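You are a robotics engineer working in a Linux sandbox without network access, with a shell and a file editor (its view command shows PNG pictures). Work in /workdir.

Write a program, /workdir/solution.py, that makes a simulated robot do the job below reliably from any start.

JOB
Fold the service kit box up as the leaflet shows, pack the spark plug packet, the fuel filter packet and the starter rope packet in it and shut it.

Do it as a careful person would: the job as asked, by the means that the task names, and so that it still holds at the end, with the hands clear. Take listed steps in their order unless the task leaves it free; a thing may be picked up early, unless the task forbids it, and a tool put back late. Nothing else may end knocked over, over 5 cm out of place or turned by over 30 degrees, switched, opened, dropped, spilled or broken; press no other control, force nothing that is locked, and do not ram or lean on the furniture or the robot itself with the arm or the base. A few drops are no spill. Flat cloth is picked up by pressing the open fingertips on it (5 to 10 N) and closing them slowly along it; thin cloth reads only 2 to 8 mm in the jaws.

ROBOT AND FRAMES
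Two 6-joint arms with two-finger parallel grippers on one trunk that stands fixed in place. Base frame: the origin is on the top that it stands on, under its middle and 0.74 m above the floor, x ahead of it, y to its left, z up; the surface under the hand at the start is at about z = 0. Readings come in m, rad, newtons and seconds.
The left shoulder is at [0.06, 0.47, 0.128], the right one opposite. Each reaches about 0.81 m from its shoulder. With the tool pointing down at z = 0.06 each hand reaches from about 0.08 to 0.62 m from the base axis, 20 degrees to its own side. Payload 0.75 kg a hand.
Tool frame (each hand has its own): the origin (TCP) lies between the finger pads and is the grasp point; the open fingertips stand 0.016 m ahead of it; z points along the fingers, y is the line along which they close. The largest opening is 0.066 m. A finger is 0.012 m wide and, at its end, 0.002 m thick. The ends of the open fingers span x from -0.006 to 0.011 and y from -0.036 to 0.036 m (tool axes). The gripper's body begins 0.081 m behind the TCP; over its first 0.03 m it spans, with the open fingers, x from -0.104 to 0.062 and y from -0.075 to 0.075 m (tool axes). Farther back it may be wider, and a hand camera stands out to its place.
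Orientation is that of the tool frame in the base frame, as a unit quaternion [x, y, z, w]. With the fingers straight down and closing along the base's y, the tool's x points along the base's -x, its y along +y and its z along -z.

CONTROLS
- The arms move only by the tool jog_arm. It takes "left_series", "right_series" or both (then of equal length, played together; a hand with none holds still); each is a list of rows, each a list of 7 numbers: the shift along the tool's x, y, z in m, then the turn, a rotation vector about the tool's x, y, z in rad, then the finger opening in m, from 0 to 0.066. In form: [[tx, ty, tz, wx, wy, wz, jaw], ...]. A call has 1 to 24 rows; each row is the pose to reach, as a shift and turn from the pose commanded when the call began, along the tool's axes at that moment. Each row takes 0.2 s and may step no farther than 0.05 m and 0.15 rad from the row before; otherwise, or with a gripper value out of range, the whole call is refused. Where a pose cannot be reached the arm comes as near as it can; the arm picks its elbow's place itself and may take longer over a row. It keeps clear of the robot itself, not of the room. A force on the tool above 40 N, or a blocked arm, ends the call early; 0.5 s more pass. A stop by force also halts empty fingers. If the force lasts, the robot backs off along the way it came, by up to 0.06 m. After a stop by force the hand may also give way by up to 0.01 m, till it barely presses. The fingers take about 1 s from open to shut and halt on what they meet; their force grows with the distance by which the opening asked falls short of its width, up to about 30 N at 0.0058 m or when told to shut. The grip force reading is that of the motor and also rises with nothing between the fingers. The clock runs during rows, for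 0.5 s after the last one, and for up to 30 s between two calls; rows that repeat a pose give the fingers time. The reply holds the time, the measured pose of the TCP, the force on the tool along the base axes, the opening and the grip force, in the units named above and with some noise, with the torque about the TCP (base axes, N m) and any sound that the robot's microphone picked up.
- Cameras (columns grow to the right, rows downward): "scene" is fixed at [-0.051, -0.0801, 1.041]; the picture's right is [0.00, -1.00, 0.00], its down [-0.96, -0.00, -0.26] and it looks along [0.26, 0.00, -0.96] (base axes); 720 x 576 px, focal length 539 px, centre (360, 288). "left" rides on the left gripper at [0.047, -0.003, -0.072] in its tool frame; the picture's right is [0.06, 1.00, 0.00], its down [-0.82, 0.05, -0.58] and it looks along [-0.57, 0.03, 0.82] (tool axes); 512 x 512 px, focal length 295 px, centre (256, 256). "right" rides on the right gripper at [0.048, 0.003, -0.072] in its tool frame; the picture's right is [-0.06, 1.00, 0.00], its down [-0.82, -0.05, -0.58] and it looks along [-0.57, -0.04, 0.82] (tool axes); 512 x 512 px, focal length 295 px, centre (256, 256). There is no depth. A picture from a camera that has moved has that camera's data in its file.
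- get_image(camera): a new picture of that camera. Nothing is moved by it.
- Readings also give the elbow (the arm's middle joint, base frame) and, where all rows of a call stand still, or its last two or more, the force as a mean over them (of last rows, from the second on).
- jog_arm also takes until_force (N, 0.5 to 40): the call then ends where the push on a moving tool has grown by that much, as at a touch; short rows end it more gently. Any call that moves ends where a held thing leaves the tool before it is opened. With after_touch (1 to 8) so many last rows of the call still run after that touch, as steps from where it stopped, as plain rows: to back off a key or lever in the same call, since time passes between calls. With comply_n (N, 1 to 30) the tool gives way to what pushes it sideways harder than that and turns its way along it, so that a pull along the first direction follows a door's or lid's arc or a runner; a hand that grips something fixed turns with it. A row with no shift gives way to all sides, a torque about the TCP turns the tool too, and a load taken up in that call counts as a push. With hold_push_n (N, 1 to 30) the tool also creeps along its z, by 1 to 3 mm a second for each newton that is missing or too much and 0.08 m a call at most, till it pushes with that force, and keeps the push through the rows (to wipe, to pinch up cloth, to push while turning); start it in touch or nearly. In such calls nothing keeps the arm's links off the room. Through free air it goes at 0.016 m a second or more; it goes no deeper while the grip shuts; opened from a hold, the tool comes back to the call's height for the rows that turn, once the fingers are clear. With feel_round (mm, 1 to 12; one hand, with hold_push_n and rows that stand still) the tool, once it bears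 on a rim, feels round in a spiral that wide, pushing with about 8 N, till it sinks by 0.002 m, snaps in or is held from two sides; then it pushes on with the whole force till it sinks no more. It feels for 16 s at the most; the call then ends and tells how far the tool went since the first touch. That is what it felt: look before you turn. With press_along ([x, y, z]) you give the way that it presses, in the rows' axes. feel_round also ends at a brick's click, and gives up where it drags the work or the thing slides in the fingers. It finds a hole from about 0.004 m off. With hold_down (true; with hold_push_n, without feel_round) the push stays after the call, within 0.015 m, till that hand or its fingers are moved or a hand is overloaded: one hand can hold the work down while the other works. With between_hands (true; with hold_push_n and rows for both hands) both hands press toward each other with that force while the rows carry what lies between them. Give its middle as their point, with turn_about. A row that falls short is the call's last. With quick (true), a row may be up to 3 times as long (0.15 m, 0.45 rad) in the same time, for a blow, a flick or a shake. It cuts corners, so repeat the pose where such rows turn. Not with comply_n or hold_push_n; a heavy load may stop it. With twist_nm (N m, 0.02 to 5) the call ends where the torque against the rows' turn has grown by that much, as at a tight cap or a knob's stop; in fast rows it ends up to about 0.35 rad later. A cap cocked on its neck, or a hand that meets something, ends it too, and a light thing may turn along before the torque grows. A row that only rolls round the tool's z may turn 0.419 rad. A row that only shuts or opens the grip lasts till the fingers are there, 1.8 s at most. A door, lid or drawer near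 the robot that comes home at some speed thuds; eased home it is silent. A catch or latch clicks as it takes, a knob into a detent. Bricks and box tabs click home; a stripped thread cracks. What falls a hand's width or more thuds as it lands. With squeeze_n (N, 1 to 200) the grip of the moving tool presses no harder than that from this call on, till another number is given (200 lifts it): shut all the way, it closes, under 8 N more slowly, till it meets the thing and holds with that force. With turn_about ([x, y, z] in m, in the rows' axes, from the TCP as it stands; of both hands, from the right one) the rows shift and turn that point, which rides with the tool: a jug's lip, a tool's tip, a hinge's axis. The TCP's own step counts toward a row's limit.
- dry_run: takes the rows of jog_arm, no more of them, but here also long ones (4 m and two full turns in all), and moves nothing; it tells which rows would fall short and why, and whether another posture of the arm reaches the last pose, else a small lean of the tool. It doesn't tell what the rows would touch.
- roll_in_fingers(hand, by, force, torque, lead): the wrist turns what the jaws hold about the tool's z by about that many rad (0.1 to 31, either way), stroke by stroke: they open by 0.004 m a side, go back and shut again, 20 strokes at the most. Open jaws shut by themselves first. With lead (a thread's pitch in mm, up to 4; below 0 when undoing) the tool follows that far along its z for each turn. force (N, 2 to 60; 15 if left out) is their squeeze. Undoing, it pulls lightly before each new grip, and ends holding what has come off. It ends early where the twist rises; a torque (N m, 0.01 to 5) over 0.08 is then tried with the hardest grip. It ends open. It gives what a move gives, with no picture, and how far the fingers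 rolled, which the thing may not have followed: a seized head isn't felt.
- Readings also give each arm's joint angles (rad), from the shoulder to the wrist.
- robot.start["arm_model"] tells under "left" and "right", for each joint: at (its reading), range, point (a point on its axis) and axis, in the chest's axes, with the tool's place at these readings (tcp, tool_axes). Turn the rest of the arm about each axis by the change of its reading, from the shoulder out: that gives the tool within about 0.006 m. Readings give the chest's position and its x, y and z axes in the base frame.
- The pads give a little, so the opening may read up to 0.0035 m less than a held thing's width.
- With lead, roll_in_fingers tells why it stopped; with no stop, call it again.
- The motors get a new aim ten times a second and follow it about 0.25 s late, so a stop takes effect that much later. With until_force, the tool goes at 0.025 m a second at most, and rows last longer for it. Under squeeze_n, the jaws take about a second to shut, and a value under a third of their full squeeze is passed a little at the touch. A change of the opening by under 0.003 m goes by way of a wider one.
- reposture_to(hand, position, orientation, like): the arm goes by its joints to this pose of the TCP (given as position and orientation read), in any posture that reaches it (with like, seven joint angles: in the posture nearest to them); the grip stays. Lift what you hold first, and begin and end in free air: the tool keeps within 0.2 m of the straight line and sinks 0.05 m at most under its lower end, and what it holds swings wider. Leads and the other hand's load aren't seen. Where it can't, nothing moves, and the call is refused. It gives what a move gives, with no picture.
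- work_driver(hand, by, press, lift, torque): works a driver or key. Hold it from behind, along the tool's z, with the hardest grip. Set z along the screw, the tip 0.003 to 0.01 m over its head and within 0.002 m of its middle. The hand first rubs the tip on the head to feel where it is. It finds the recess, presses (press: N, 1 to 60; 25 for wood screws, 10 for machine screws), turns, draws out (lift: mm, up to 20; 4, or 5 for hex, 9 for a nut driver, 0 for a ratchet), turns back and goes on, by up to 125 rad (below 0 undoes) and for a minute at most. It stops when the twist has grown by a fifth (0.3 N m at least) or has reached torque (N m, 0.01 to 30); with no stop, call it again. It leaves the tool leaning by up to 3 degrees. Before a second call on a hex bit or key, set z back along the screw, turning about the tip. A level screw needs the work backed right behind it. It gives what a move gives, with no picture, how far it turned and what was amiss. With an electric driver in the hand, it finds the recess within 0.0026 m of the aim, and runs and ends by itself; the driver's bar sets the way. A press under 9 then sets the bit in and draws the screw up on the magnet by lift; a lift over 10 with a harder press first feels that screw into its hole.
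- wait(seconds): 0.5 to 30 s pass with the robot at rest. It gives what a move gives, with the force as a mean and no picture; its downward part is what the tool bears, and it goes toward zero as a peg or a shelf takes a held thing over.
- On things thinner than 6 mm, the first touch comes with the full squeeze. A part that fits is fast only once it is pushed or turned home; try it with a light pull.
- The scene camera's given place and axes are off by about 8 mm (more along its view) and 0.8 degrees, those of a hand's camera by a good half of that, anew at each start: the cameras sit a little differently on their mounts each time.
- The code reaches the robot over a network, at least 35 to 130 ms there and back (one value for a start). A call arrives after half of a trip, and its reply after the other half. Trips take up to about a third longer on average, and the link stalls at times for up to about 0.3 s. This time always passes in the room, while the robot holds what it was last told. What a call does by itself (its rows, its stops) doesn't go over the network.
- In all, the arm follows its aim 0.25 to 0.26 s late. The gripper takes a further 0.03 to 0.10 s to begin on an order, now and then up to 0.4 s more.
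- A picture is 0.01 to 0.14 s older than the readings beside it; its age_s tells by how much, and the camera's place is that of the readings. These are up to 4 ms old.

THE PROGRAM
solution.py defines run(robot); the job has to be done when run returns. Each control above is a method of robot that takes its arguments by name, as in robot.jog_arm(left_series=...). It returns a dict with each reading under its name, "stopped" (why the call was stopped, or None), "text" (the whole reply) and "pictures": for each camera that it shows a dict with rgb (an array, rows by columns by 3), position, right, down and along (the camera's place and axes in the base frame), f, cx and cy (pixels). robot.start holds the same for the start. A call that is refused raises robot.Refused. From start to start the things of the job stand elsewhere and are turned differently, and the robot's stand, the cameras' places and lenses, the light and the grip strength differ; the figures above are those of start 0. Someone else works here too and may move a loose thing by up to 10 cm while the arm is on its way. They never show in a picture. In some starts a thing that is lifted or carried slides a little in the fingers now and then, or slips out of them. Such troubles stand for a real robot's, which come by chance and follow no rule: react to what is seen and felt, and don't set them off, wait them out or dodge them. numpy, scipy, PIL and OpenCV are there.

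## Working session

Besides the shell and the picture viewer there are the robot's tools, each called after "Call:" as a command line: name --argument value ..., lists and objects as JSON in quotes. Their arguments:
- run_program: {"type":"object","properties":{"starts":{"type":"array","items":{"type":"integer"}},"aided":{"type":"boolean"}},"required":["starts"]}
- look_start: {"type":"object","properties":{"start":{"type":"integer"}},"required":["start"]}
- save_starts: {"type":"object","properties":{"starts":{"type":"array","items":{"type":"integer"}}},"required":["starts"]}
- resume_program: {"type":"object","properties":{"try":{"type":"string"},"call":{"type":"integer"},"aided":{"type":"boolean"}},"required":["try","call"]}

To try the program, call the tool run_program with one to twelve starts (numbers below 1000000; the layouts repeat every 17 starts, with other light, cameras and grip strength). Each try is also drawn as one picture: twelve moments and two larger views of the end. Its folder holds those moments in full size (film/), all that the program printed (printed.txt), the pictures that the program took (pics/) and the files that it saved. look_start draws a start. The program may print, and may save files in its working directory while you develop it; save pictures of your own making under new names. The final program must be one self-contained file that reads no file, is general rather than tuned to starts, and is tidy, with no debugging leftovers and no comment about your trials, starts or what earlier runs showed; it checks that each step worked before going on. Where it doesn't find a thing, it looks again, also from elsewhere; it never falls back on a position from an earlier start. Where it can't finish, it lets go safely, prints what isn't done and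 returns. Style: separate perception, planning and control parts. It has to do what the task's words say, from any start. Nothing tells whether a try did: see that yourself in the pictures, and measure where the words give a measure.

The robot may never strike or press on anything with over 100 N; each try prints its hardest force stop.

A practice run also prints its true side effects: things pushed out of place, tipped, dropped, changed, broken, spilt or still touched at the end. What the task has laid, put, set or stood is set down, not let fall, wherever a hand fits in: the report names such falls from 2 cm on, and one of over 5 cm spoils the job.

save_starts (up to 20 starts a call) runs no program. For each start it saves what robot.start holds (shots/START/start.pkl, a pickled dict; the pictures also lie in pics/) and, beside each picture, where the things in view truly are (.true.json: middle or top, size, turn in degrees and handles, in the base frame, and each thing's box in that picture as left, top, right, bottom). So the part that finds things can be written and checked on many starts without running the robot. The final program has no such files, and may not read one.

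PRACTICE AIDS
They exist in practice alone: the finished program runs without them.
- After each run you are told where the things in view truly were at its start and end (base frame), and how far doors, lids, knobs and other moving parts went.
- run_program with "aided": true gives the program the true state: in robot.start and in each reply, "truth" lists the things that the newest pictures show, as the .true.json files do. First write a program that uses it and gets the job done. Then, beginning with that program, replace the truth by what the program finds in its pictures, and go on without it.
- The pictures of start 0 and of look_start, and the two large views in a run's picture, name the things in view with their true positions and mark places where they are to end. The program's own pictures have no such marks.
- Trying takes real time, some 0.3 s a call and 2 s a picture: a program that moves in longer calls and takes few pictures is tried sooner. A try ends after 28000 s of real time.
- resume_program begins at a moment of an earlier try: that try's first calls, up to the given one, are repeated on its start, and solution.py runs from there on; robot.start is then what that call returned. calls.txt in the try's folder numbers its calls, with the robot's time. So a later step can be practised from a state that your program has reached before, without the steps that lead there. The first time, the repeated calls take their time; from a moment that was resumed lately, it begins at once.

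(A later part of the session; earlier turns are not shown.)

View /workdir/v/all0.png

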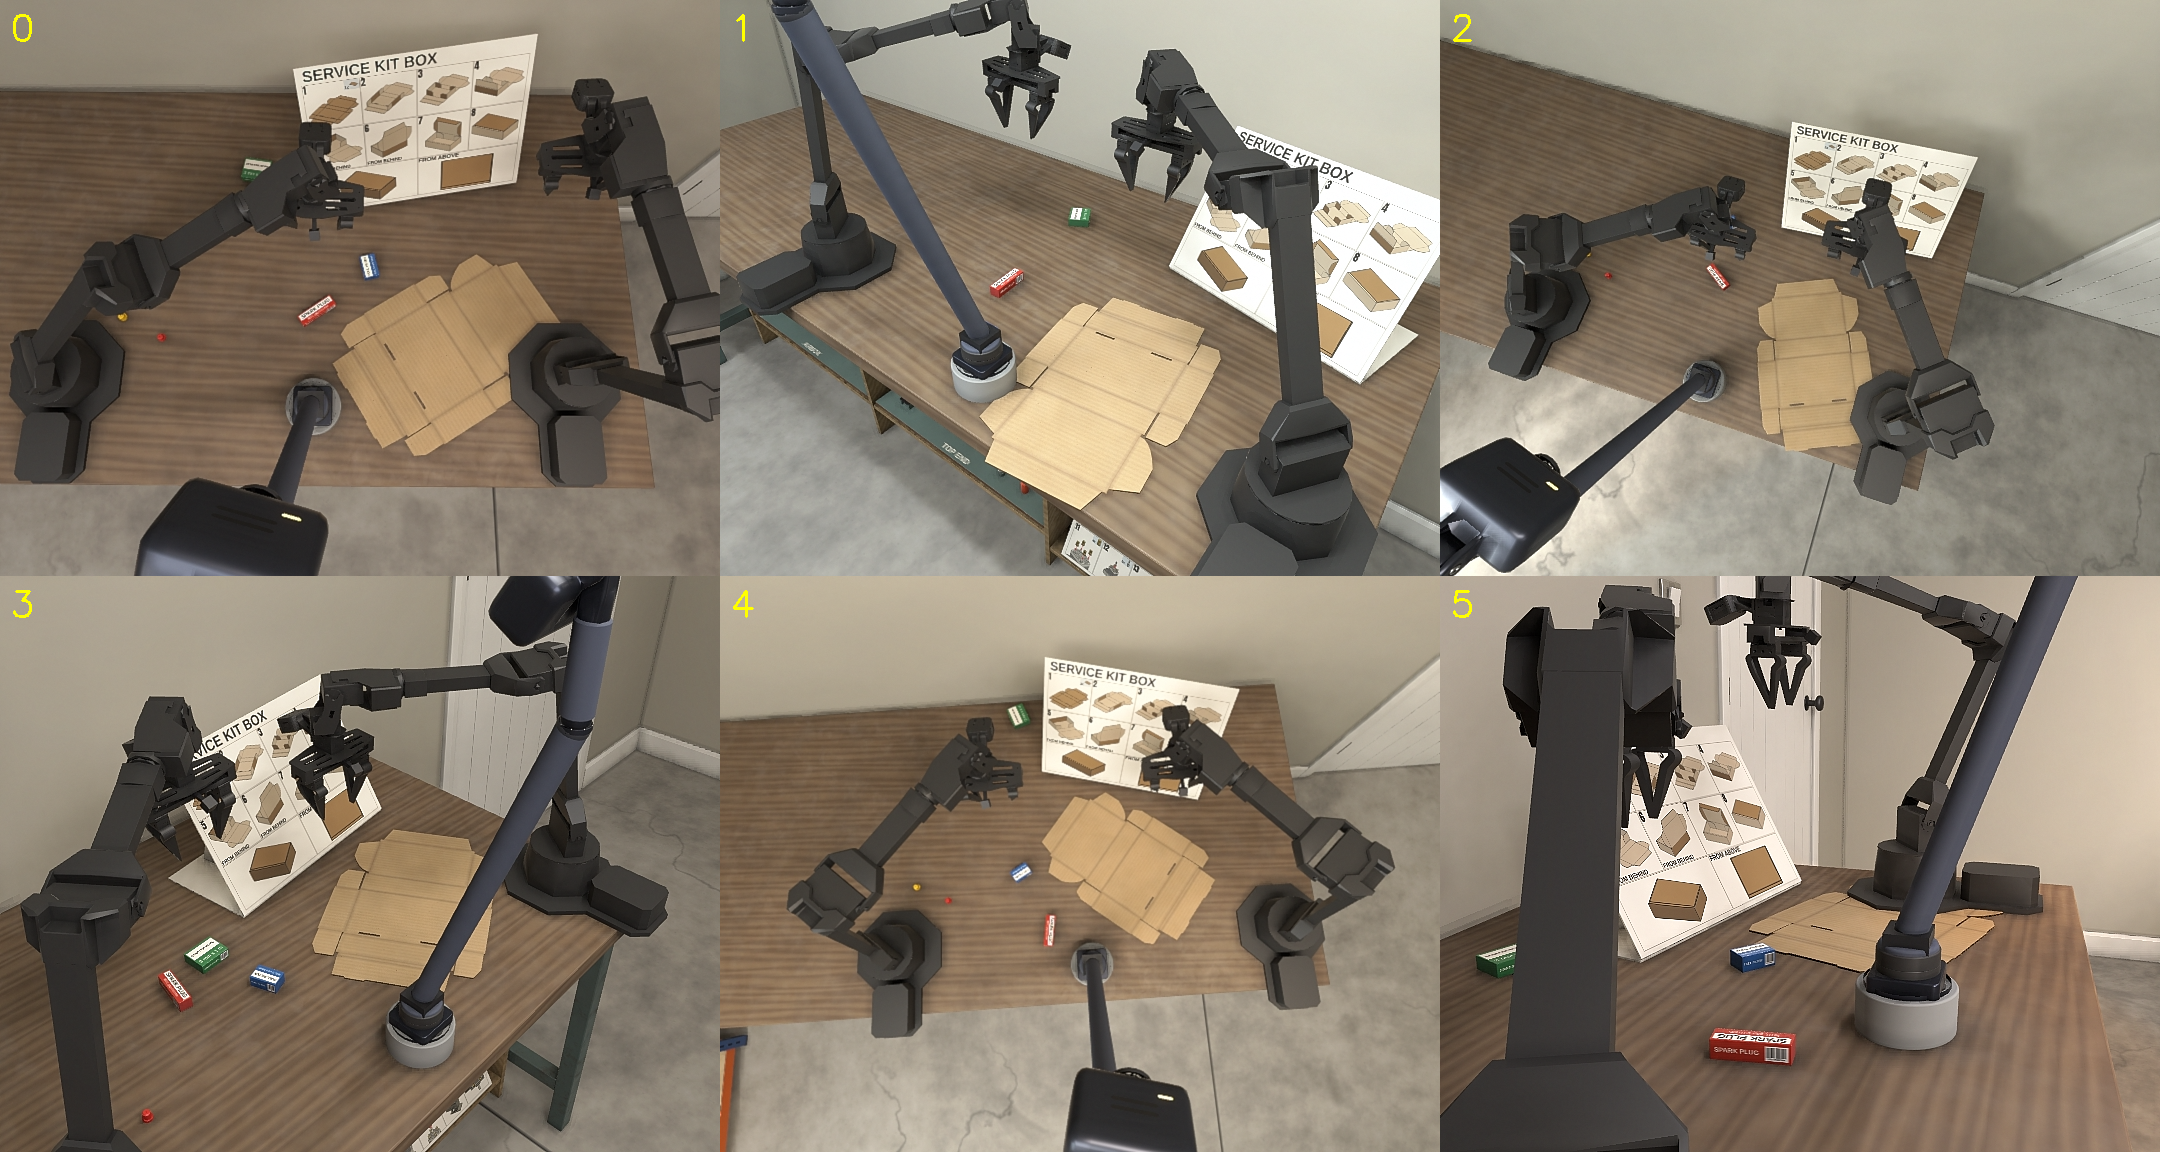

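View /workdir/v/all1.png

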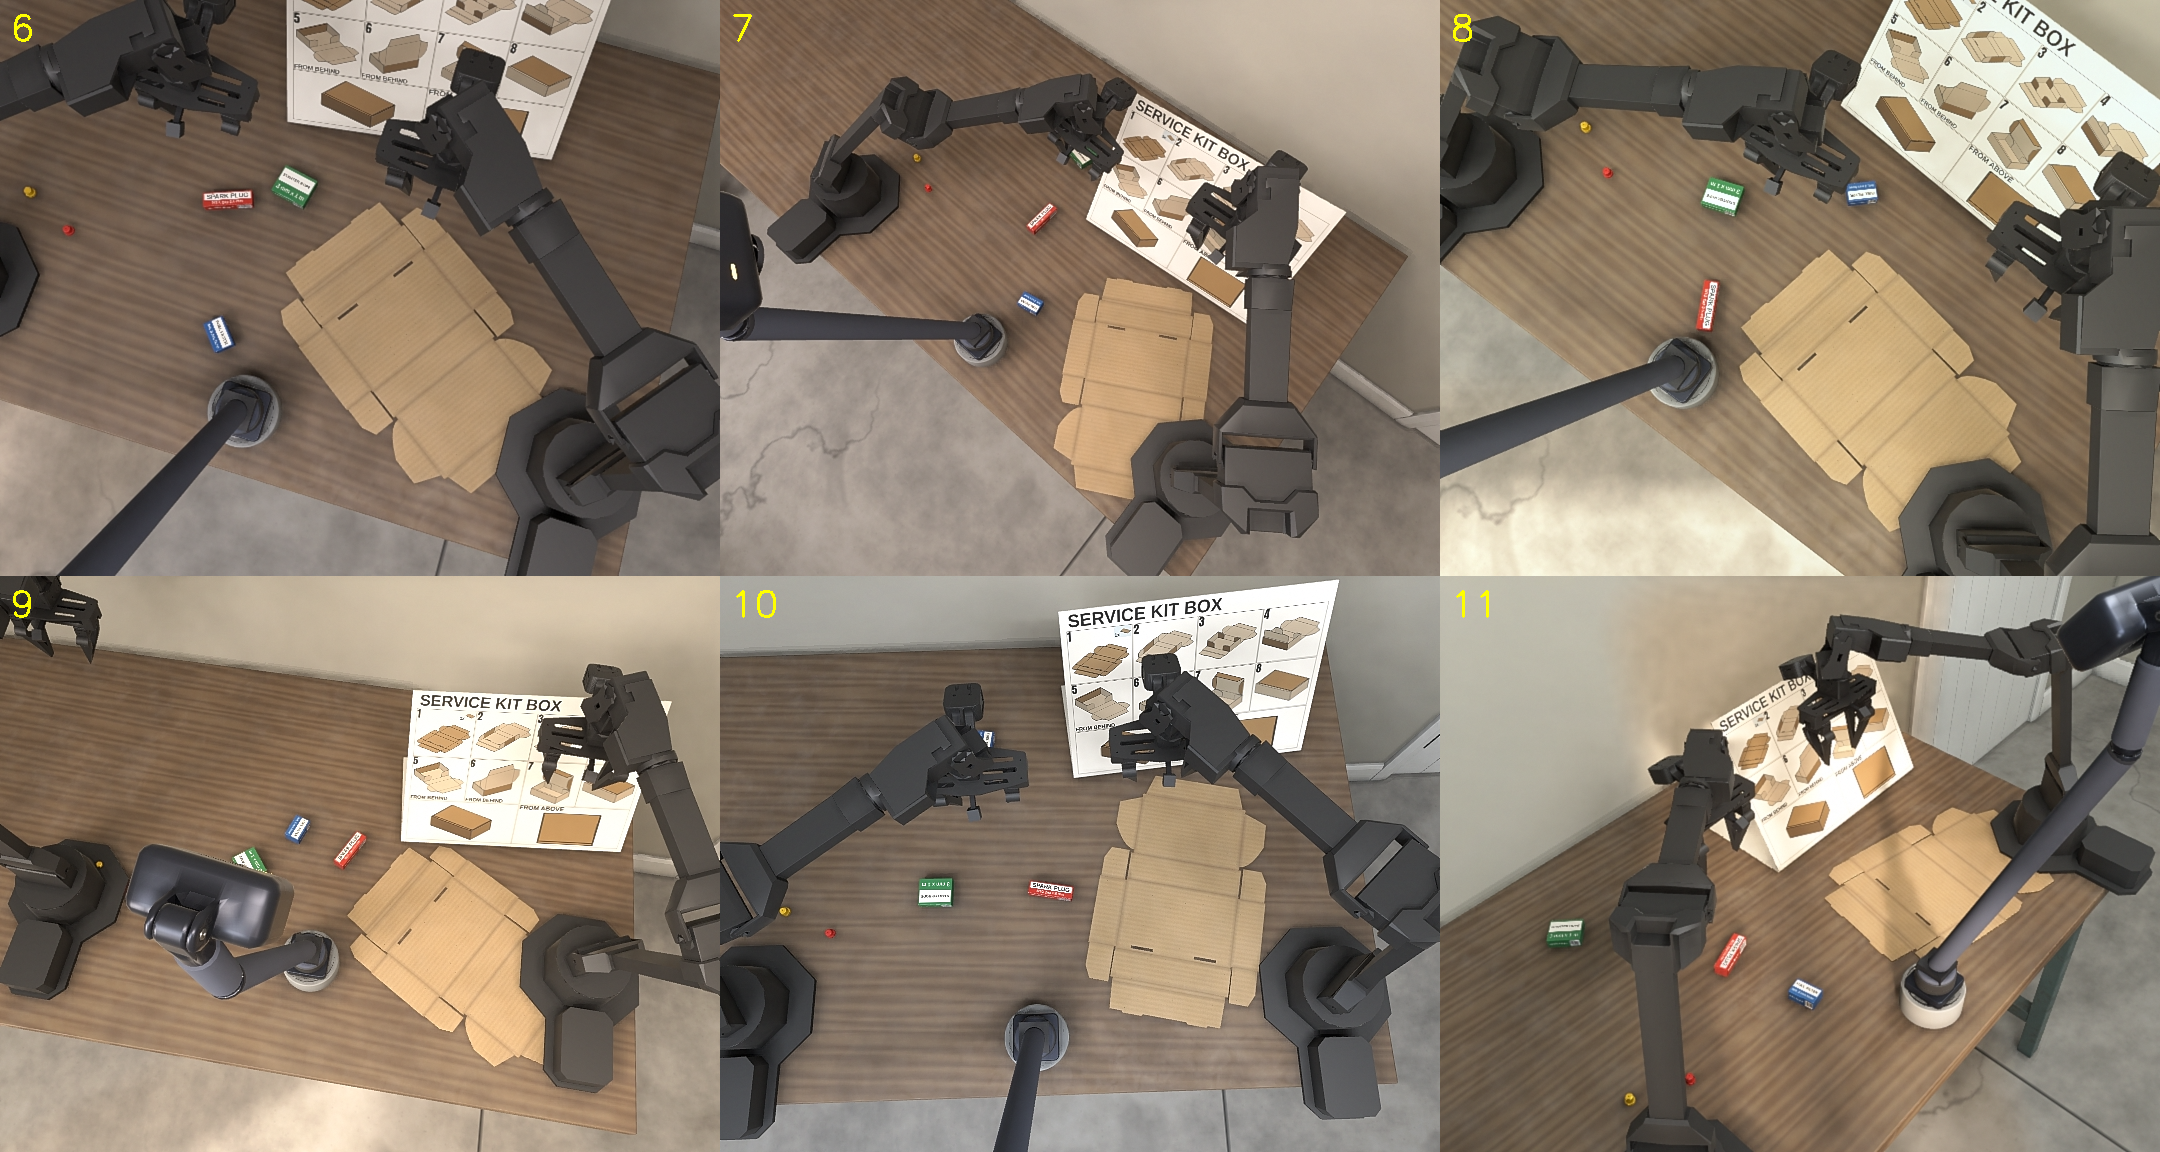

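View /workdir/v/all2.png

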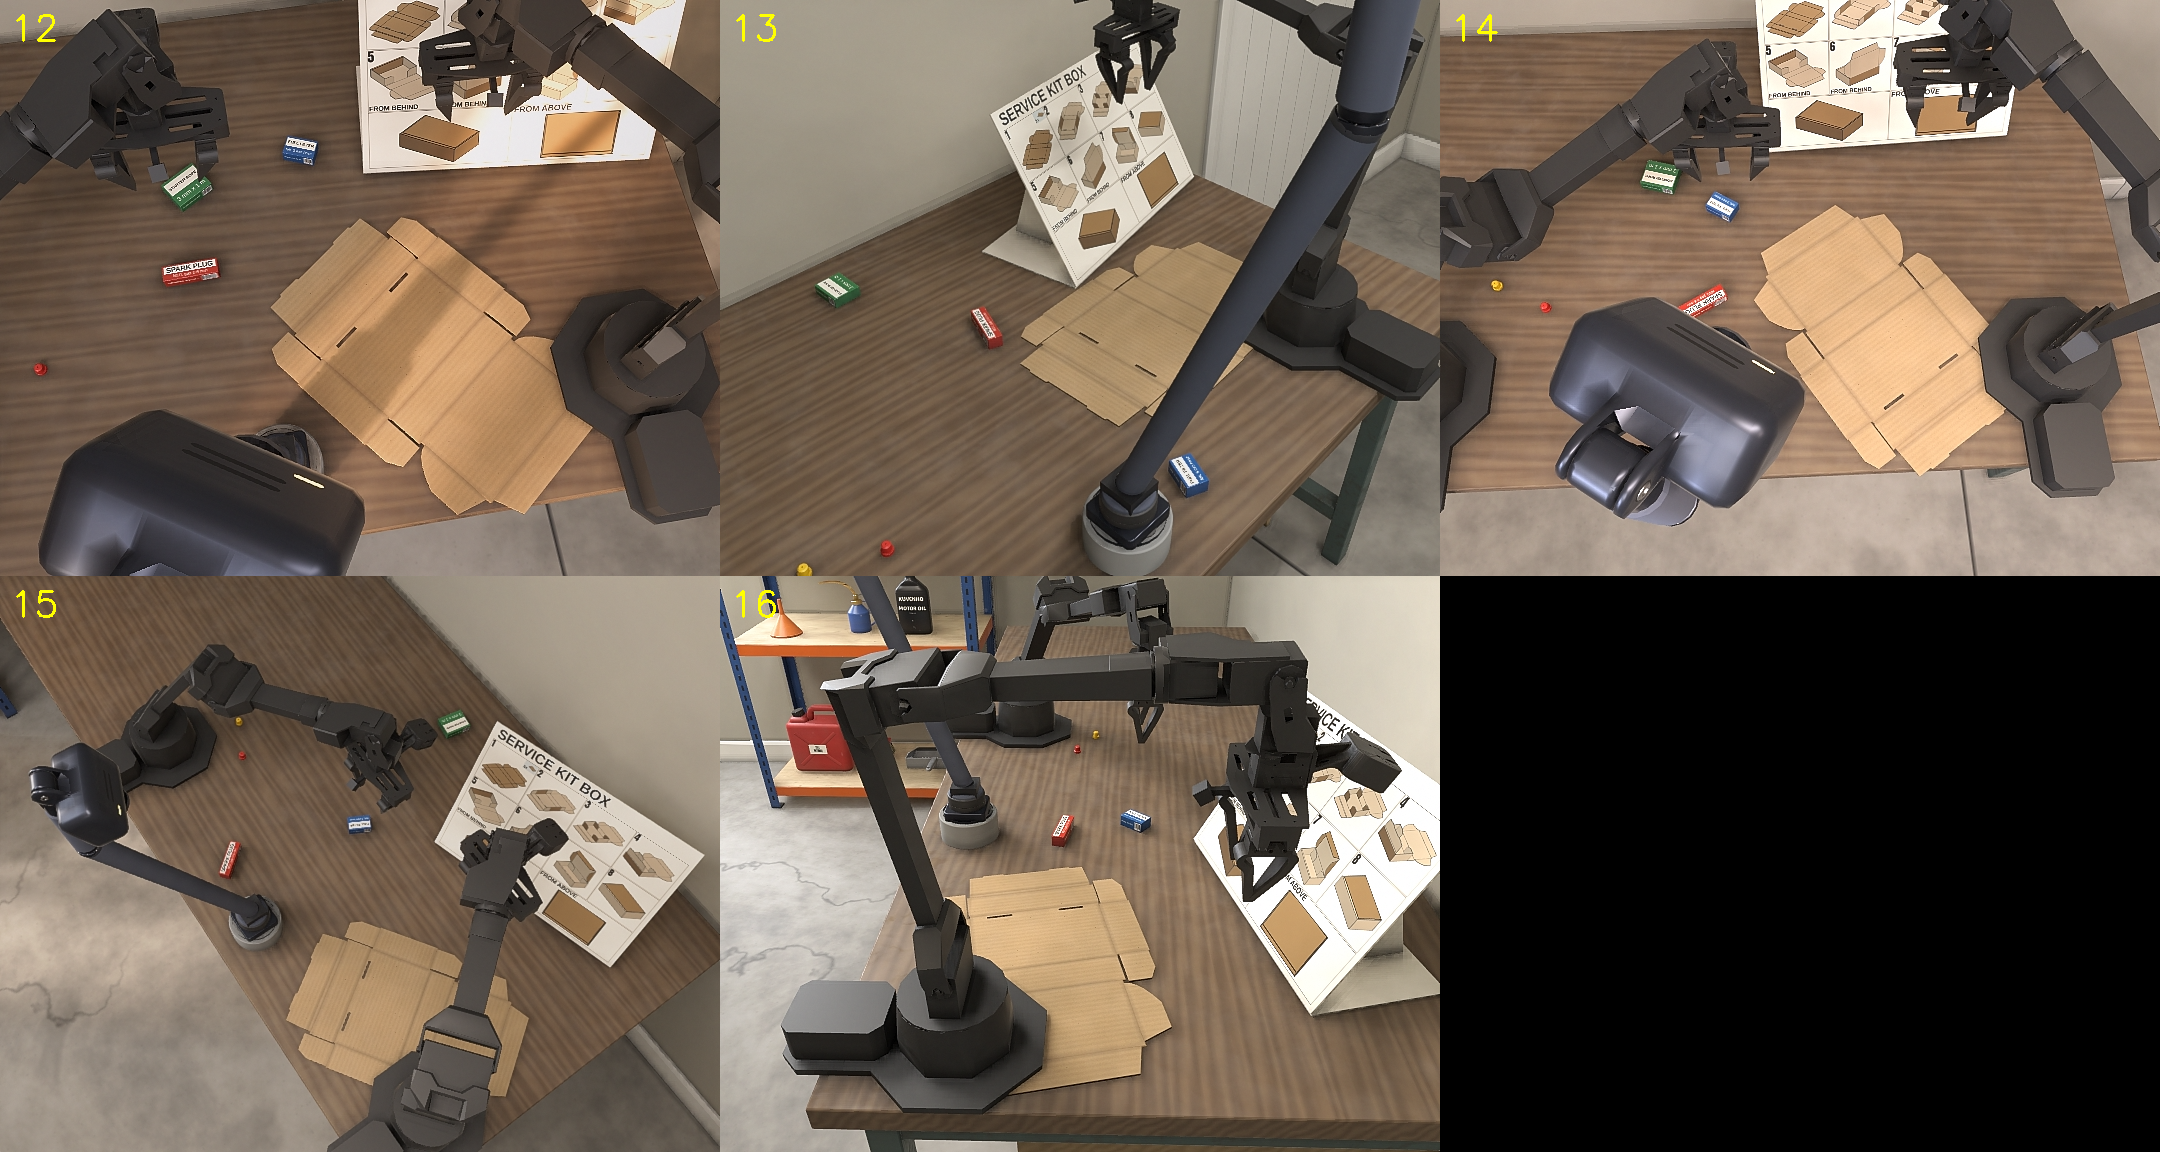

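```bash
cd /workdir; python3 -c "
import pickle,json,numpy as np
for i in range(17):
    s=pickle.load(open(f'shots/{i}/start.pkl','rb'))
    th={}
    for c in ['scene','left','right']:
        for t in json.load(open(f'shots/{i}/pics/000_{c}.true.json'))['things']: th[t['name']]=t
    print(i,'cam',s['pictures']['scene']['position'],s['pictures']['scene']['f'],'L',s['left_position'],'R',s['right_position'],s['arm_model']['left']['point'][1],s['chest position'])
    for n in ['service kit box','spark plug packet','fuel filter packet','starter rope packet','box leaflet']:
        if n in th: print('    ',n,th[n]['centre'],th[n]['size'],th[n]['yaw'])
    print('    ',[n for n in th if 'service' not in n and 'packet' not in n and 'leaflet' not in n], th.get('service kit box inside',{}).get('size'))
"
```

```text
0 cam [-0.051  -0.0801  1.041 ] 539.2 L [0.2895, -0.0083, 0.2055] R [0.3365, -0.4192, 0.2449] [0.06, 0.47, 0.0] [0.0, 0.0001, 0.128]
     service kit box [0.088, -0.216, 0.002] [0.193, 0.123, 0.003] -149.0
     spark plug packet [0.183, 0.001, 0.01] [0.075, 0.022, 0.02] -55.0
     fuel filter packet [0.273, -0.101, 0.01] [0.046, 0.03, 0.02] 14.0
     starter rope packet [0.484, 0.134, 0.009] [0.056, 0.046, 0.018] -99.0
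     box leaflet [0.521, -0.185, 0.133] [0.42, 0.193, 0.265] -80.0
     [] [0.166, 0.086]
1 cam [-0.4261 -0.5104  0.6634] 586.5 L [0.3041, 0.1824, 0.2877] R [0.3465, -0.0745, 0.2285] [0.06, 0.47, 0.0] [-0.0, -0.0001, 0.1279]
     service kit box [0.155, -0.15, 0.002] [0.193, 0.123, 0.003] 98.0
     spark plug packet [0.206, 0.146, 0.01] [0.075, 0.022, 0.02] 4.0
     starter rope packet [0.497, 0.194, 0.009] [0.056, 0.046, 0.018] 32.0
     box leaflet [0.499, -0.295, 0.133] [0.42, 0.193, 0.265] -104.0
     ['yellow spray tip'] [0.166, 0.086]
2 cam [ 0.043  -0.2245  1.0793] 415.3 L [0.2889, 0.0165, 0.2057] R [0.3248, -0.264, 0.2889] [0.06, 0.47, 0.0] [-0.0, 0.0, 0.1281]
     service kit box [0.085, -0.26, 0.002] [0.193, 0.123, 0.003] -67.0
     spark plug packet [0.264, 0.067, 0.01] [0.075, 0.022, 0.02] 56.0
     fuel filter packet [0.416, 0.094, 0.01] [0.046, 0.03, 0.02] 124.0
     box leaflet [0.567, -0.249, 0.133] [0.42, 0.193, 0.265] -85.0
     ['red spray tip'] [0.166, 0.086]
3 cam [-0.463   0.6019  0.8968] 791.3 L [0.3328, 0.1238, 0.2638] R [0.3187, -0.155, 0.2076] [0.06, 0.47, 0.0] [-0.0001, 0.0001, 0.1281]
     service kit box [0.193, -0.192, 0.002] [0.193, 0.123, 0.003] -150.0
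     spark plug packet [0.338, 0.189, 0.01] [0.075, 0.022, 0.02] 170.0
     fuel filter packet [0.252, 0.074, 0.01] [0.046, 0.03, 0.02] 20.0
     starter rope packet [0.367, 0.106, 0.009] [0.056, 0.046, 0.018] -86.0
     box leaflet [0.523, -0.197, 0.133] [0.42, 0.193, 0.265] -82.0
     [] [0.166, 0.086]
4 cam [0.0192 0.0106 1.0714] 425.9 L [0.3737, 0.1876, 0.2073] R [0.3677, -0.199, 0.2073] [0.06, 0.47, 0.0] [-0.0001, -0.0, 0.1283]
     service kit box [0.214, -0.144, 0.002] [0.193, 0.123, 0.003] -38.0
     spark plug packet [0.087, 0.098, 0.01] [0.075, 0.022, 0.02] 172.0
     fuel filter packet [0.237, 0.162, 0.01] [0.046, 0.03, 0.02] 120.0
     starter rope packet [0.677, 0.152, 0.009] [0.056, 0.046, 0.018] 20.0
     box leaflet [0.549, -0.132, 0.133] [0.42, 0.193, 0.265] -105.0
     [] [0.166, 0.086]
5 cam [-0.0877  0.6537  0.3234] 719.2 L [0.2903, -0.0039, 0.206] R [0.2521, -0.3638, 0.316] [0.06, 0.47, 0.0] [-0.0001, -0.0001, 0.1279]
     service kit box [0.091, -0.297, 0.002] [0.193, 0.123, 0.003] 163.0
     spark plug packet [0.122, 0.102, 0.01] [0.075, 0.022, 0.02] 8.0
     fuel filter packet [0.202, -0.107, 0.01] [0.046, 0.03, 0.02] -129.0
     starter rope packet [0.477, -0.012, 0.009] [0.056, 0.046, 0.018] -110.0
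     box leaflet [0.389, -0.295, 0.133] [0.42, 0.193, 0.265] -101.0
     [] [0.166, 0.086]
6 cam [ 0.0332 -0.1539  0.9823] 658.8 L [0.3297, 0.1307, 0.233] R [0.3093, -0.1728, 0.2545] [0.06, 0.47, 0.0] [-0.0001, 0.0, 0.1281]
     service kit box [0.194, -0.173, 0.002] [0.193, 0.123, 0.003] 145.0
     spark plug packet [0.295, 0.129, 0.01] [0.075, 0.022, 0.02] -70.0
     fuel filter packet [0.094, 0.074, 0.01] [0.046, 0.03, 0.02] -139.0
     starter rope packet [0.344, 0.038, 0.009] [0.056, 0.046, 0.018] -102.0
     box leaflet [0.571, -0.111, 0.133] [0.42, 0.193, 0.265] -82.0
     [] [0.166, 0.086]
7 cam [-0.0563 -0.317   0.9992] 499.2 L [0.3527, 0.0346, 0.2051] R [0.3088, -0.2825, 0.3183] [0.06, 0.47, 0.0] [-0.0002, -0.0, 0.1279]
     service kit box [0.177, -0.262, 0.002] [0.193, 0.123, 0.003] 119.0
     spark plug packet [0.287, 0.094, 0.01] [0.075, 0.022, 0.02] -1.0
     fuel filter packet [0.123, -0.02, 0.01] [0.046, 0.03, 0.02] 100.0
     starter rope packet [0.474, 0.135, 0.009] [0.056, 0.046, 0.018] 76.0
     box leaflet [0.46, -0.183, 0.133] [0.42, 0.193, 0.265] -86.0
     ['red spray tip'] [0.166, 0.086]
8 cam [ 0.0122 -0.2072  0.9953] 675.6 L [0.2897, 0.0091, 0.205] R [0.2876, -0.3042, 0.3177] [0.06, 0.47, 0.0] [0.0001, -0.0, 0.128]
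     service kit box [0.163, -0.199, 0.002] [0.193, 0.123, 0.003] 169.0
     spark plug packet [0.101, 0.035, 0.01] [0.075, 0.022, 0.02] -152.0
     fuel filter packet [0.387, -0.049, 0.01] [0.046, 0.03, 0.02] 133.0
     starter rope packet [0.254, 0.125, 0.009] [0.056, 0.046, 0.018] 109.0
     box leaflet [0.567, -0.152, 0.133] [0.42, 0.193, 0.265] -97.0
     [] [0.166, 0.086]
9 cam [-0.2634 -0.1377  1.0998] 619.2 L [0.3966, 0.4698, 0.2729] R [0.2813, -0.3699, 0.2765] [0.06, 0.47, 0.0] [0.0, -0.0, 0.128]
     service kit box [0.093, -0.232, 0.002] [0.193, 0.123, 0.003] 149.0
     spark plug packet [0.226, -0.032, 0.01] [0.075, 0.022, 0.02] -26.0
     fuel filter packet [0.253, 0.076, 0.01] [0.046, 0.03, 0.02] 162.0
     starter rope packet [0.165, 0.15, 0.009] [0.056, 0.046, 0.018] 39.0
     box leaflet [0.382, -0.323, 0.133] [0.42, 0.193, 0.265] -84.0
     ['yellow spray tip'] [0.166, 0.086]
10 cam [ 0.009  -0.072   1.0029] 600.8 L [0.3463, 0.0754, 0.205] R [0.3686, -0.1969, 0.207] [0.06, 0.47, 0.0] [0.0002, -0.0001, 0.1282]
     service kit box [0.18, -0.239, 0.002] [0.193, 0.123, 0.003] -102.0
     spark plug packet [0.24, -0.025, 0.01] [0.075, 0.022, 0.02] -101.0
     fuel filter packet [0.519, 0.091, 0.01] [0.046, 0.03, 0.02] 172.0
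     starter rope packet [0.243, 0.171, 0.009] [0.056, 0.046, 0.018] 89.0
     box leaflet [0.566, -0.27, 0.133] [0.42, 0.193, 0.265] -84.0
     [] [0.166, 0.086]
11 cam [-0.3608  0.6872  1.0493] 791.3 L [0.3319, 0.1245, 0.2067] R [0.3252, -0.1418, 0.2616] [0.06, 0.47, 0.0] [0.0, -0.0001, 0.1278]
     service kit box [0.154, -0.198, 0.002] [0.193, 0.123, 0.003] 169.0
     spark plug packet [0.301, 0.15, 0.01] [0.075, 0.022, 0.02] 110.0
     fuel filter packet [0.154, 0.126, 0.01] [0.046, 0.03, 0.02] -169.0
     starter rope packet [0.546, 0.304, 0.009] [0.056, 0.046, 0.018] -134.0
     box leaflet [0.476, -0.261, 0.133] [0.42, 0.193, 0.265] -90.0
     ['red spray tip'] [0.166, 0.086]
12 cam [-0.145  -0.0731  0.9556] 759.2 L [0.2835, 0.0623, 0.2669] R [0.3556, -0.2977, 0.2084] [0.06, 0.47, 0.0] [-0.0, -0.0, 0.1281]
     service kit box [0.151, -0.179, 0.002] [0.193, 0.123, 0.003] 129.0
     spark plug packet [0.284, 0.093, 0.01] [0.075, 0.022, 0.02] -88.0
     fuel filter packet [0.452, -0.081, 0.01] [0.046, 0.03, 0.02] -112.0
     starter rope packet [0.418, 0.088, 0.009] [0.056, 0.046, 0.018] -57.0
     box leaflet [0.477, -0.385, 0.133] [0.42, 0.193, 0.265] -96.0
     ['red spray tip'] [0.166, 0.086]
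13 cam [-0.3412  0.4231  0.7814] 791.3 L [0.3956, 0.47, 0.2043] R [0.3708, -0.4126, 0.3069] [0.06, 0.47, 0.0] [0.0002, -0.0, 0.1279]
     service kit box [0.22, -0.274, 0.002] [0.193, 0.123, 0.003] -177.0
     spark plug packet [0.389, -0.121, 0.01] [0.075, 0.022, 0.02] -19.0
     fuel filter packet [0.002, -0.114, 0.01] [0.046, 0.03, 0.02] -22.0
     starter rope packet [0.63, -0.016, 0.009] [0.056, 0.046, 0.018] 2.0
     box leaflet [0.506, -0.476, 0.133] [0.42, 0.193, 0.265] -78.0
     ['yellow spray tip', 'red spray tip'] [0.166, 0.086]
14 cam [-0.1943 -0.0773  0.9891] 669.4 L [0.2895, -0.0027, 0.2049] R [0.3094, -0.2819, 0.2962] [0.06, 0.47, 0.0] [0.0001, 0.0001, 0.128]
     service kit box [0.084, -0.244, 0.002] [0.193, 0.123, 0.003] -57.0
     spark plug packet [0.174, 0.054, 0.01] [0.075, 0.022, 0.02] 119.0
     fuel filter packet [0.343, 0.024, 0.01] [0.046, 0.03, 0.02] 58.0
     starter rope packet [0.405, 0.127, 0.009] [0.056, 0.046, 0.018] 74.0
     box leaflet [0.555, -0.258, 0.133] [0.42, 0.193, 0.265] -88.0
     ['red spray tip'] [0.166, 0.086]
15 cam [-0.118  -0.5233  1.4174] 762.1 L [0.29, 0.0139, 0.206] R [0.3138, -0.2768, 0.2708] [0.06, 0.47, 0.0] [0.0001, 0.0001, 0.1279]
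     service kit box [0.11, -0.27, 0.002] [0.193, 0.123, 0.003] -146.0
     spark plug packet [0.03, 0.151, 0.01] [0.075, 0.022, 0.02] 41.0
     fuel filter packet [0.29, 0.065, 0.01] [0.046, 0.03, 0.02] 151.0
     starter rope packet [0.602, 0.148, 0.009] [0.056, 0.046, 0.018] 170.0
     box leaflet [0.543, -0.232, 0.133] [0.42, 0.193, 0.265] -75.0
     [] [0.166, 0.086]
16 cam [ 0.2194 -1.0269  0.6292] 683.7 L [0.29, 0.0035, 0.2063] R [0.3683, -0.4656, 0.2492] [0.06, 0.47, 0.0] [0.0001, 0.0, 0.1279]
     service kit box [0.144, -0.277, 0.002] [0.193, 0.123, 0.003] -168.0
     spark plug packet [0.164, 0.001, 0.01] [0.075, 0.022, 0.02] 78.0
     fuel filter packet [0.292, 0.038, 0.01] [0.046, 0.03, 0.02] -39.0
     starter rope packet [0.642, 0.127, 0.009] [0.056, 0.046, 0.018] 154.0
     box leaflet [0.532, -0.196, 0.133] [0.42, 0.193, 0.265] -77.0
     [] [0.166, 0.086]
```

```bash
cd /workdir; python3 -c "
import pickle,numpy as np,cv2
s=pickle.load(open('shots/10/start.pkl','rb'))
im=s['pictures']['scene']['rgb'][:,:,::-1]
a=cv2.resize(im[0:210,330:630],None,fx=4,fy=4,interpolation=cv2.INTER_CUBIC)
s=pickle.load(open('shots/0/start.pkl','rb'))
im=s['pictures']['scene']['rgb'][:,:,::-1]
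b=cv2.resize(im[20:230,270:570],None,fx=4,fy=4,interpolation=cv2.INTER_CUBIC)
cv2.imwrite('v/leaf.png',np.vstack([a,b]))
"
```

```text
(no output)
```

View /workdir/v/leaf.png

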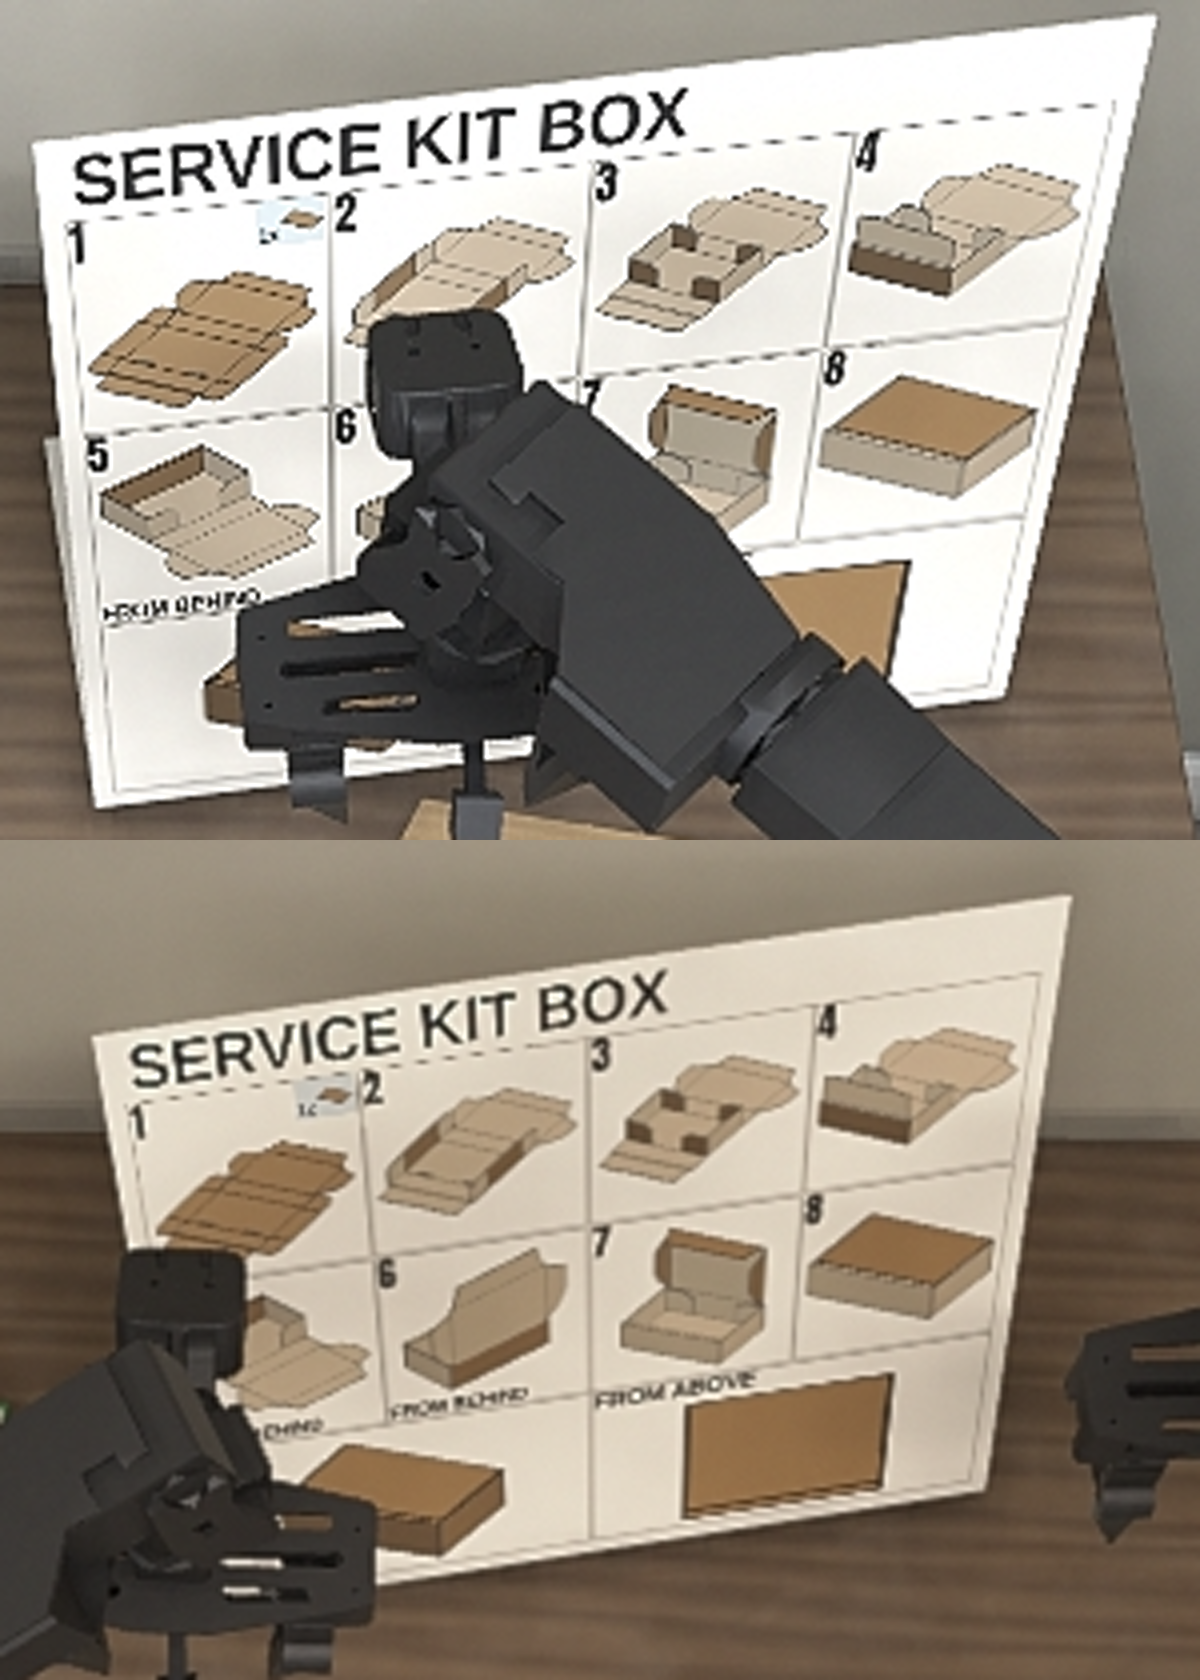

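```bash
cd /workdir; cat > geo.py <<'E'
import pickle,json,numpy as np,collections,cv2
acc=collections.defaultdict(list)
for i in range(17):
    th={}
    for c in ['scene','left','right']:
        for t in json.load(open(f'shots/{i}/pics/000_{c}.true.json'))['things']: th[t['name']]=t
    b=th['service kit box'];c=np.array(b['centre']);a=np.radians(b['yaw'])
    R=np.array([[np.cos(a),-np.sin(a),0],[np.sin(a),np.cos(a),0],[0,0,1]])
    for n,t in th.items():
        if 'pivot' in t:
            acc[n].append(np.r_[(np.array(t['centre'])-c)@R,(np.array(t['pivot'])-c)@R,np.array(t['axis'])@R,(np.array(t.get('handles',[c])[0])-c)@R]*1000)
        if 'spray' in n: print(i,t)
np.set_printoptions(precision=1,suppress=True,linewidth=200)
for n,v in acc.items(): print(n[16:].ljust(20),len(v),np.mean(v,0))
# rectified
out=[]
for i in [12,8,6]:
    s=pickle.load(open(f'shots/{i}/start.pkl','rb'));p=s['pictures']['scene']
    b=[t for t in json.load(open(f'shots/{i}/pics/000_scene.true.json'))['things'] if t['name']=='service kit box'][0]
    c=np.array(b['centre']);a=np.radians(b['yaw'])
    R=np.array([[np.cos(a),-np.sin(a),0],[np.sin(a),np.cos(a),0],[0,0,1]])
    X,Y=np.meshgrid(np.arange(-.18,.18,.0005),np.arange(.30,-.2,-.0005))
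    P=np.stack([X,Y,0*X+.001],-1)@R.T+c-p['position']
    z=P@p['along'];u=P@p['right']/z*p['f']+p['cx'];v=P@p['down']/z*p['f']+p['cy']
    out.append(cv2.remap(p['rgb'][:,:,::-1],u.astype('f4'),v.astype('f4'),cv2.INTER_CUBIC))
cv2.imwrite('v/rect.png',np.hstack(out[:2]))
E
python3 geo.py
```

```text
1 {'name': 'yellow spray tip', 'centre': [0.22, 0.43, 0.008], 'size': [0.015, 0.015, 0.015], 'yaw': -95.0, 'tilt': 0, 'foot_top_z': [0.0, 0.015]}
2 {'name': 'red spray tip', 'centre': [0.18, 0.35, 0.008], 'size': [0.015, 0.015, 0.015], 'yaw': -83.0, 'tilt': 0, 'foot_top_z': [0.0, 0.015]}
7 {'name': 'red spray tip', 'centre': [0.18, 0.35, 0.008], 'size': [0.015, 0.015, 0.015], 'yaw': -83.0, 'tilt': 0, 'foot_top_z': [0.0, 0.015]}
9 {'name': 'yellow spray tip', 'centre': [0.12, 0.43, 0.008], 'size': [0.015, 0.015, 0.015], 'yaw': -95.0, 'tilt': 0, 'foot_top_z': [0.0, 0.015]}
11 {'name': 'red spray tip', 'centre': [0.18, 0.35, 0.008], 'size': [0.015, 0.015, 0.015], 'yaw': -83.0, 'tilt': 0, 'foot_top_z': [0.0, 0.015]}
12 {'name': 'red spray tip', 'centre': [0.18, 0.3, 0.008], 'size': [0.015, 0.015, 0.015], 'yaw': -83.0, 'tilt': 0, 'foot_top_z': [0.0, 0.015]}
13 {'name': 'yellow spray tip', 'centre': [0.22, 0.28, 0.008], 'size': [0.015, 0.015, 0.015], 'yaw': -95.0, 'tilt': 0, 'foot_top_z': [0.0, 0.015]}
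13 {'name': 'red spray tip', 'centre': [0.18, 0.2, 0.008], 'size': [0.015, 0.015, 0.015], 'yaw': -83.0, 'tilt': 0, 'foot_top_z': [0.0, 0.015]}
14 {'name': 'red spray tip', 'centre': [0.18, 0.3, 0.008], 'size': [0.015, 0.015, 0.015], 'yaw': -83.0, 'tilt': 0, 'foot_top_z': [0.0, 0.015]}
left front ear       14 [ -120.    -87.7     0.   -120.8   -58.5     0.  -1000.7    -0.9     0.   -110.3  -110.4     0. ]
left side            16 [-120.2   -0.2    0.   -96.5   -0.2    0.    -1.  1000.8    0.     0.     0.     0. ]
lid flap             10 [  -0.4  240.7    0.    -0.3  221.6    0.  1000.3    1.1    0.    -0.2  252.7    0. ]
left lid wing        14 [-109.3  168.     0.   -92.2  165.2    0.    -0.1 1000.5    0.  -123.1  178.8    0. ]
lid                  12 [  -0.2  165.2    0.    -0.1  108.5    0.  1000.5    0.4    0.     0.     0.     0. ]
left back ear        16 [-120.1   84.4    0.  -120.8   58.1    0.  1000.8    1.     0.  -110.6  104.6    0. ]
back wall            17 [   0.    85.1    0.    -0.1   61.6    0.  1000.6    0.4    0.     0.     0.     0. ]
front wall           14 [    0.    -85.3     0.     -0.1   -61.6     0.  -1000.1     0.2     0.      0.      0.      0. ]
wall top             13 [    0.1  -112.2     0.      0.1  -108.7     0.  -1000.2     0.2     0.      0.      0.      0. ]
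inner wall           12 [    0.2  -138.5     0.      0.2  -115.6     0.  -1000.5    -0.5     0.      0.2  -153.7     0. ]
right front ear      8 [  120.1   -87.6     0.    120.6   -58.3     0.  -1000.4     1.5     0.    115.8  -110.4     0. ]
right side           7 [  120.2    -0.1     0.     96.4    -0.1     0.     -0.6 -1000.7     0.      0.      0.      0. ]
right back ear       6 [ 119.9   84.8    0.   120.5   58.     0.  1000.6    0.3    0.   115.7  104.7    0. ]
right lid wing       4 [  109.7   167.9     0.     91.9   165.      0.     -1.7 -1000.5     0.    122.8   178.6     0. ]
```

View /workdir/v/rect.png

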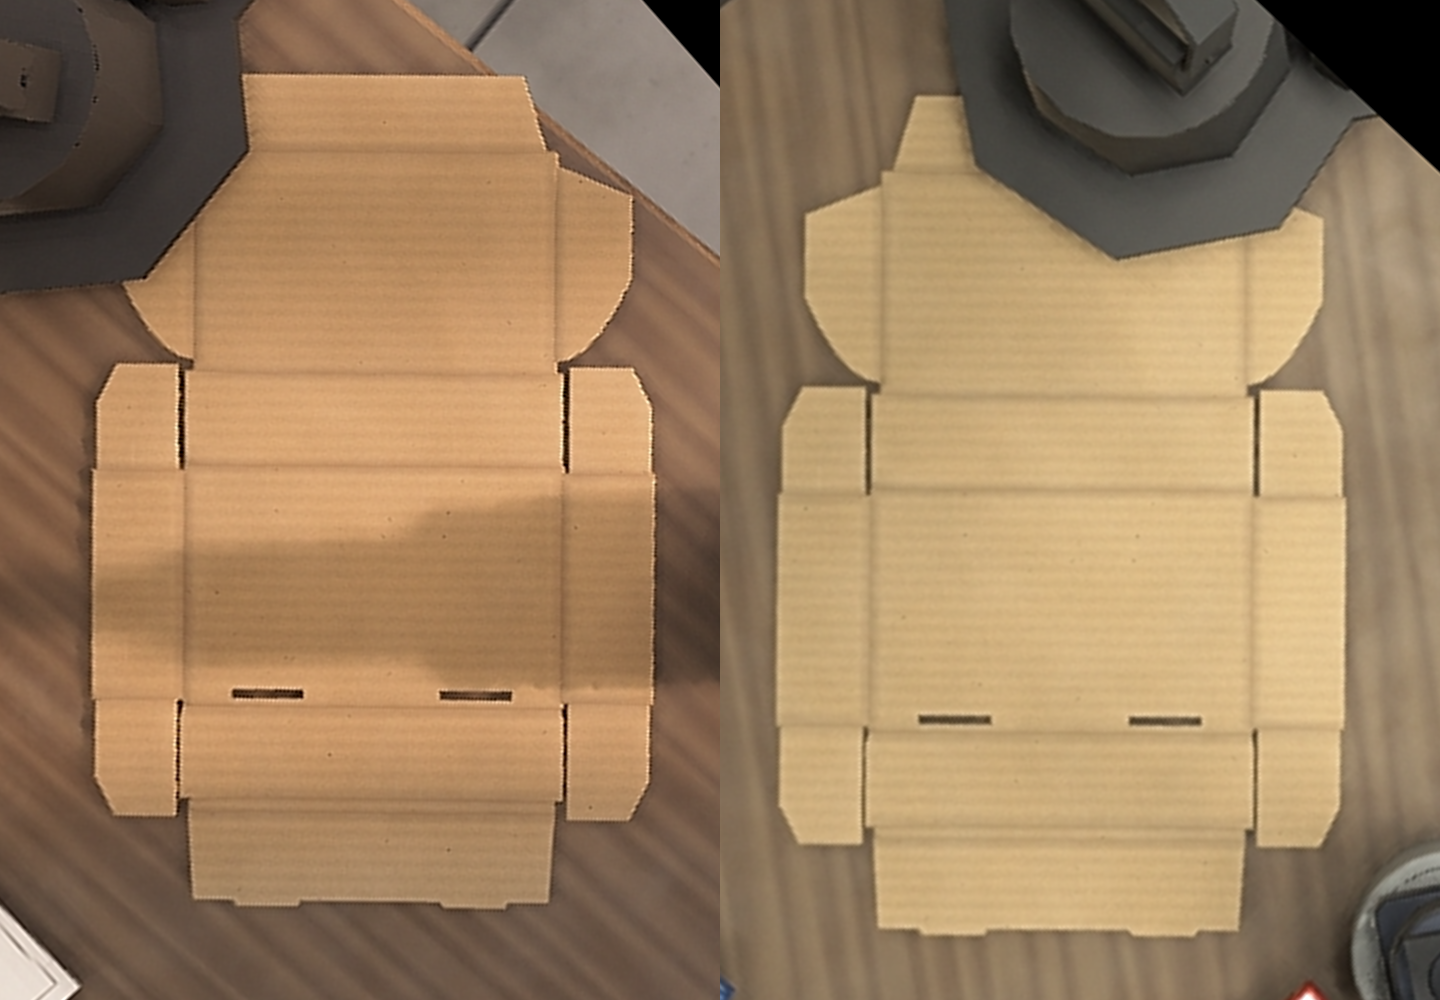

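```bash
cd /workdir; cat > solution.py <<'E'
import os, sys, time, json
import numpy as np
def run(robot):
    print(os.getcwd(), os.listdir('.'), sys.version)
    print([k for k in robot.start])
    t=time.time()
    r=robot.jog_arm(right_series=[[0.02*i,0,0,0,0,0,0.066] for i in range(1,5)])
    print(time.time()-t, r['text'], list(r), list(r['pictures']))
    t=time.time()
    r=robot.get_image(camera='scene')
    print(time.time()-t, r['text'], list(r), list(r['pictures']))
    print(json.dumps(r.get('truth'))[:1500])
    t=time.time()
    r=robot.dry_run(right_series=[[0,0.3,0.2,0,0,0,0.066],[0,0.7,0.2,0,0,0,0.066]])
    print(time.time()-t, r)
    t=time.time()
    r=robot.wait(seconds=1)
    print(time.time()-t, r['text'], list(r))
    t=time.time()
    r=robot.reposture_to(hand='right',position=[0.2,-0.25,0.2],orientation=[0,1,0,0])
    print(time.time()-t, r['text'], list(r))
    r=robot.get_image(camera='right')
E
```

```text
(no output)
```

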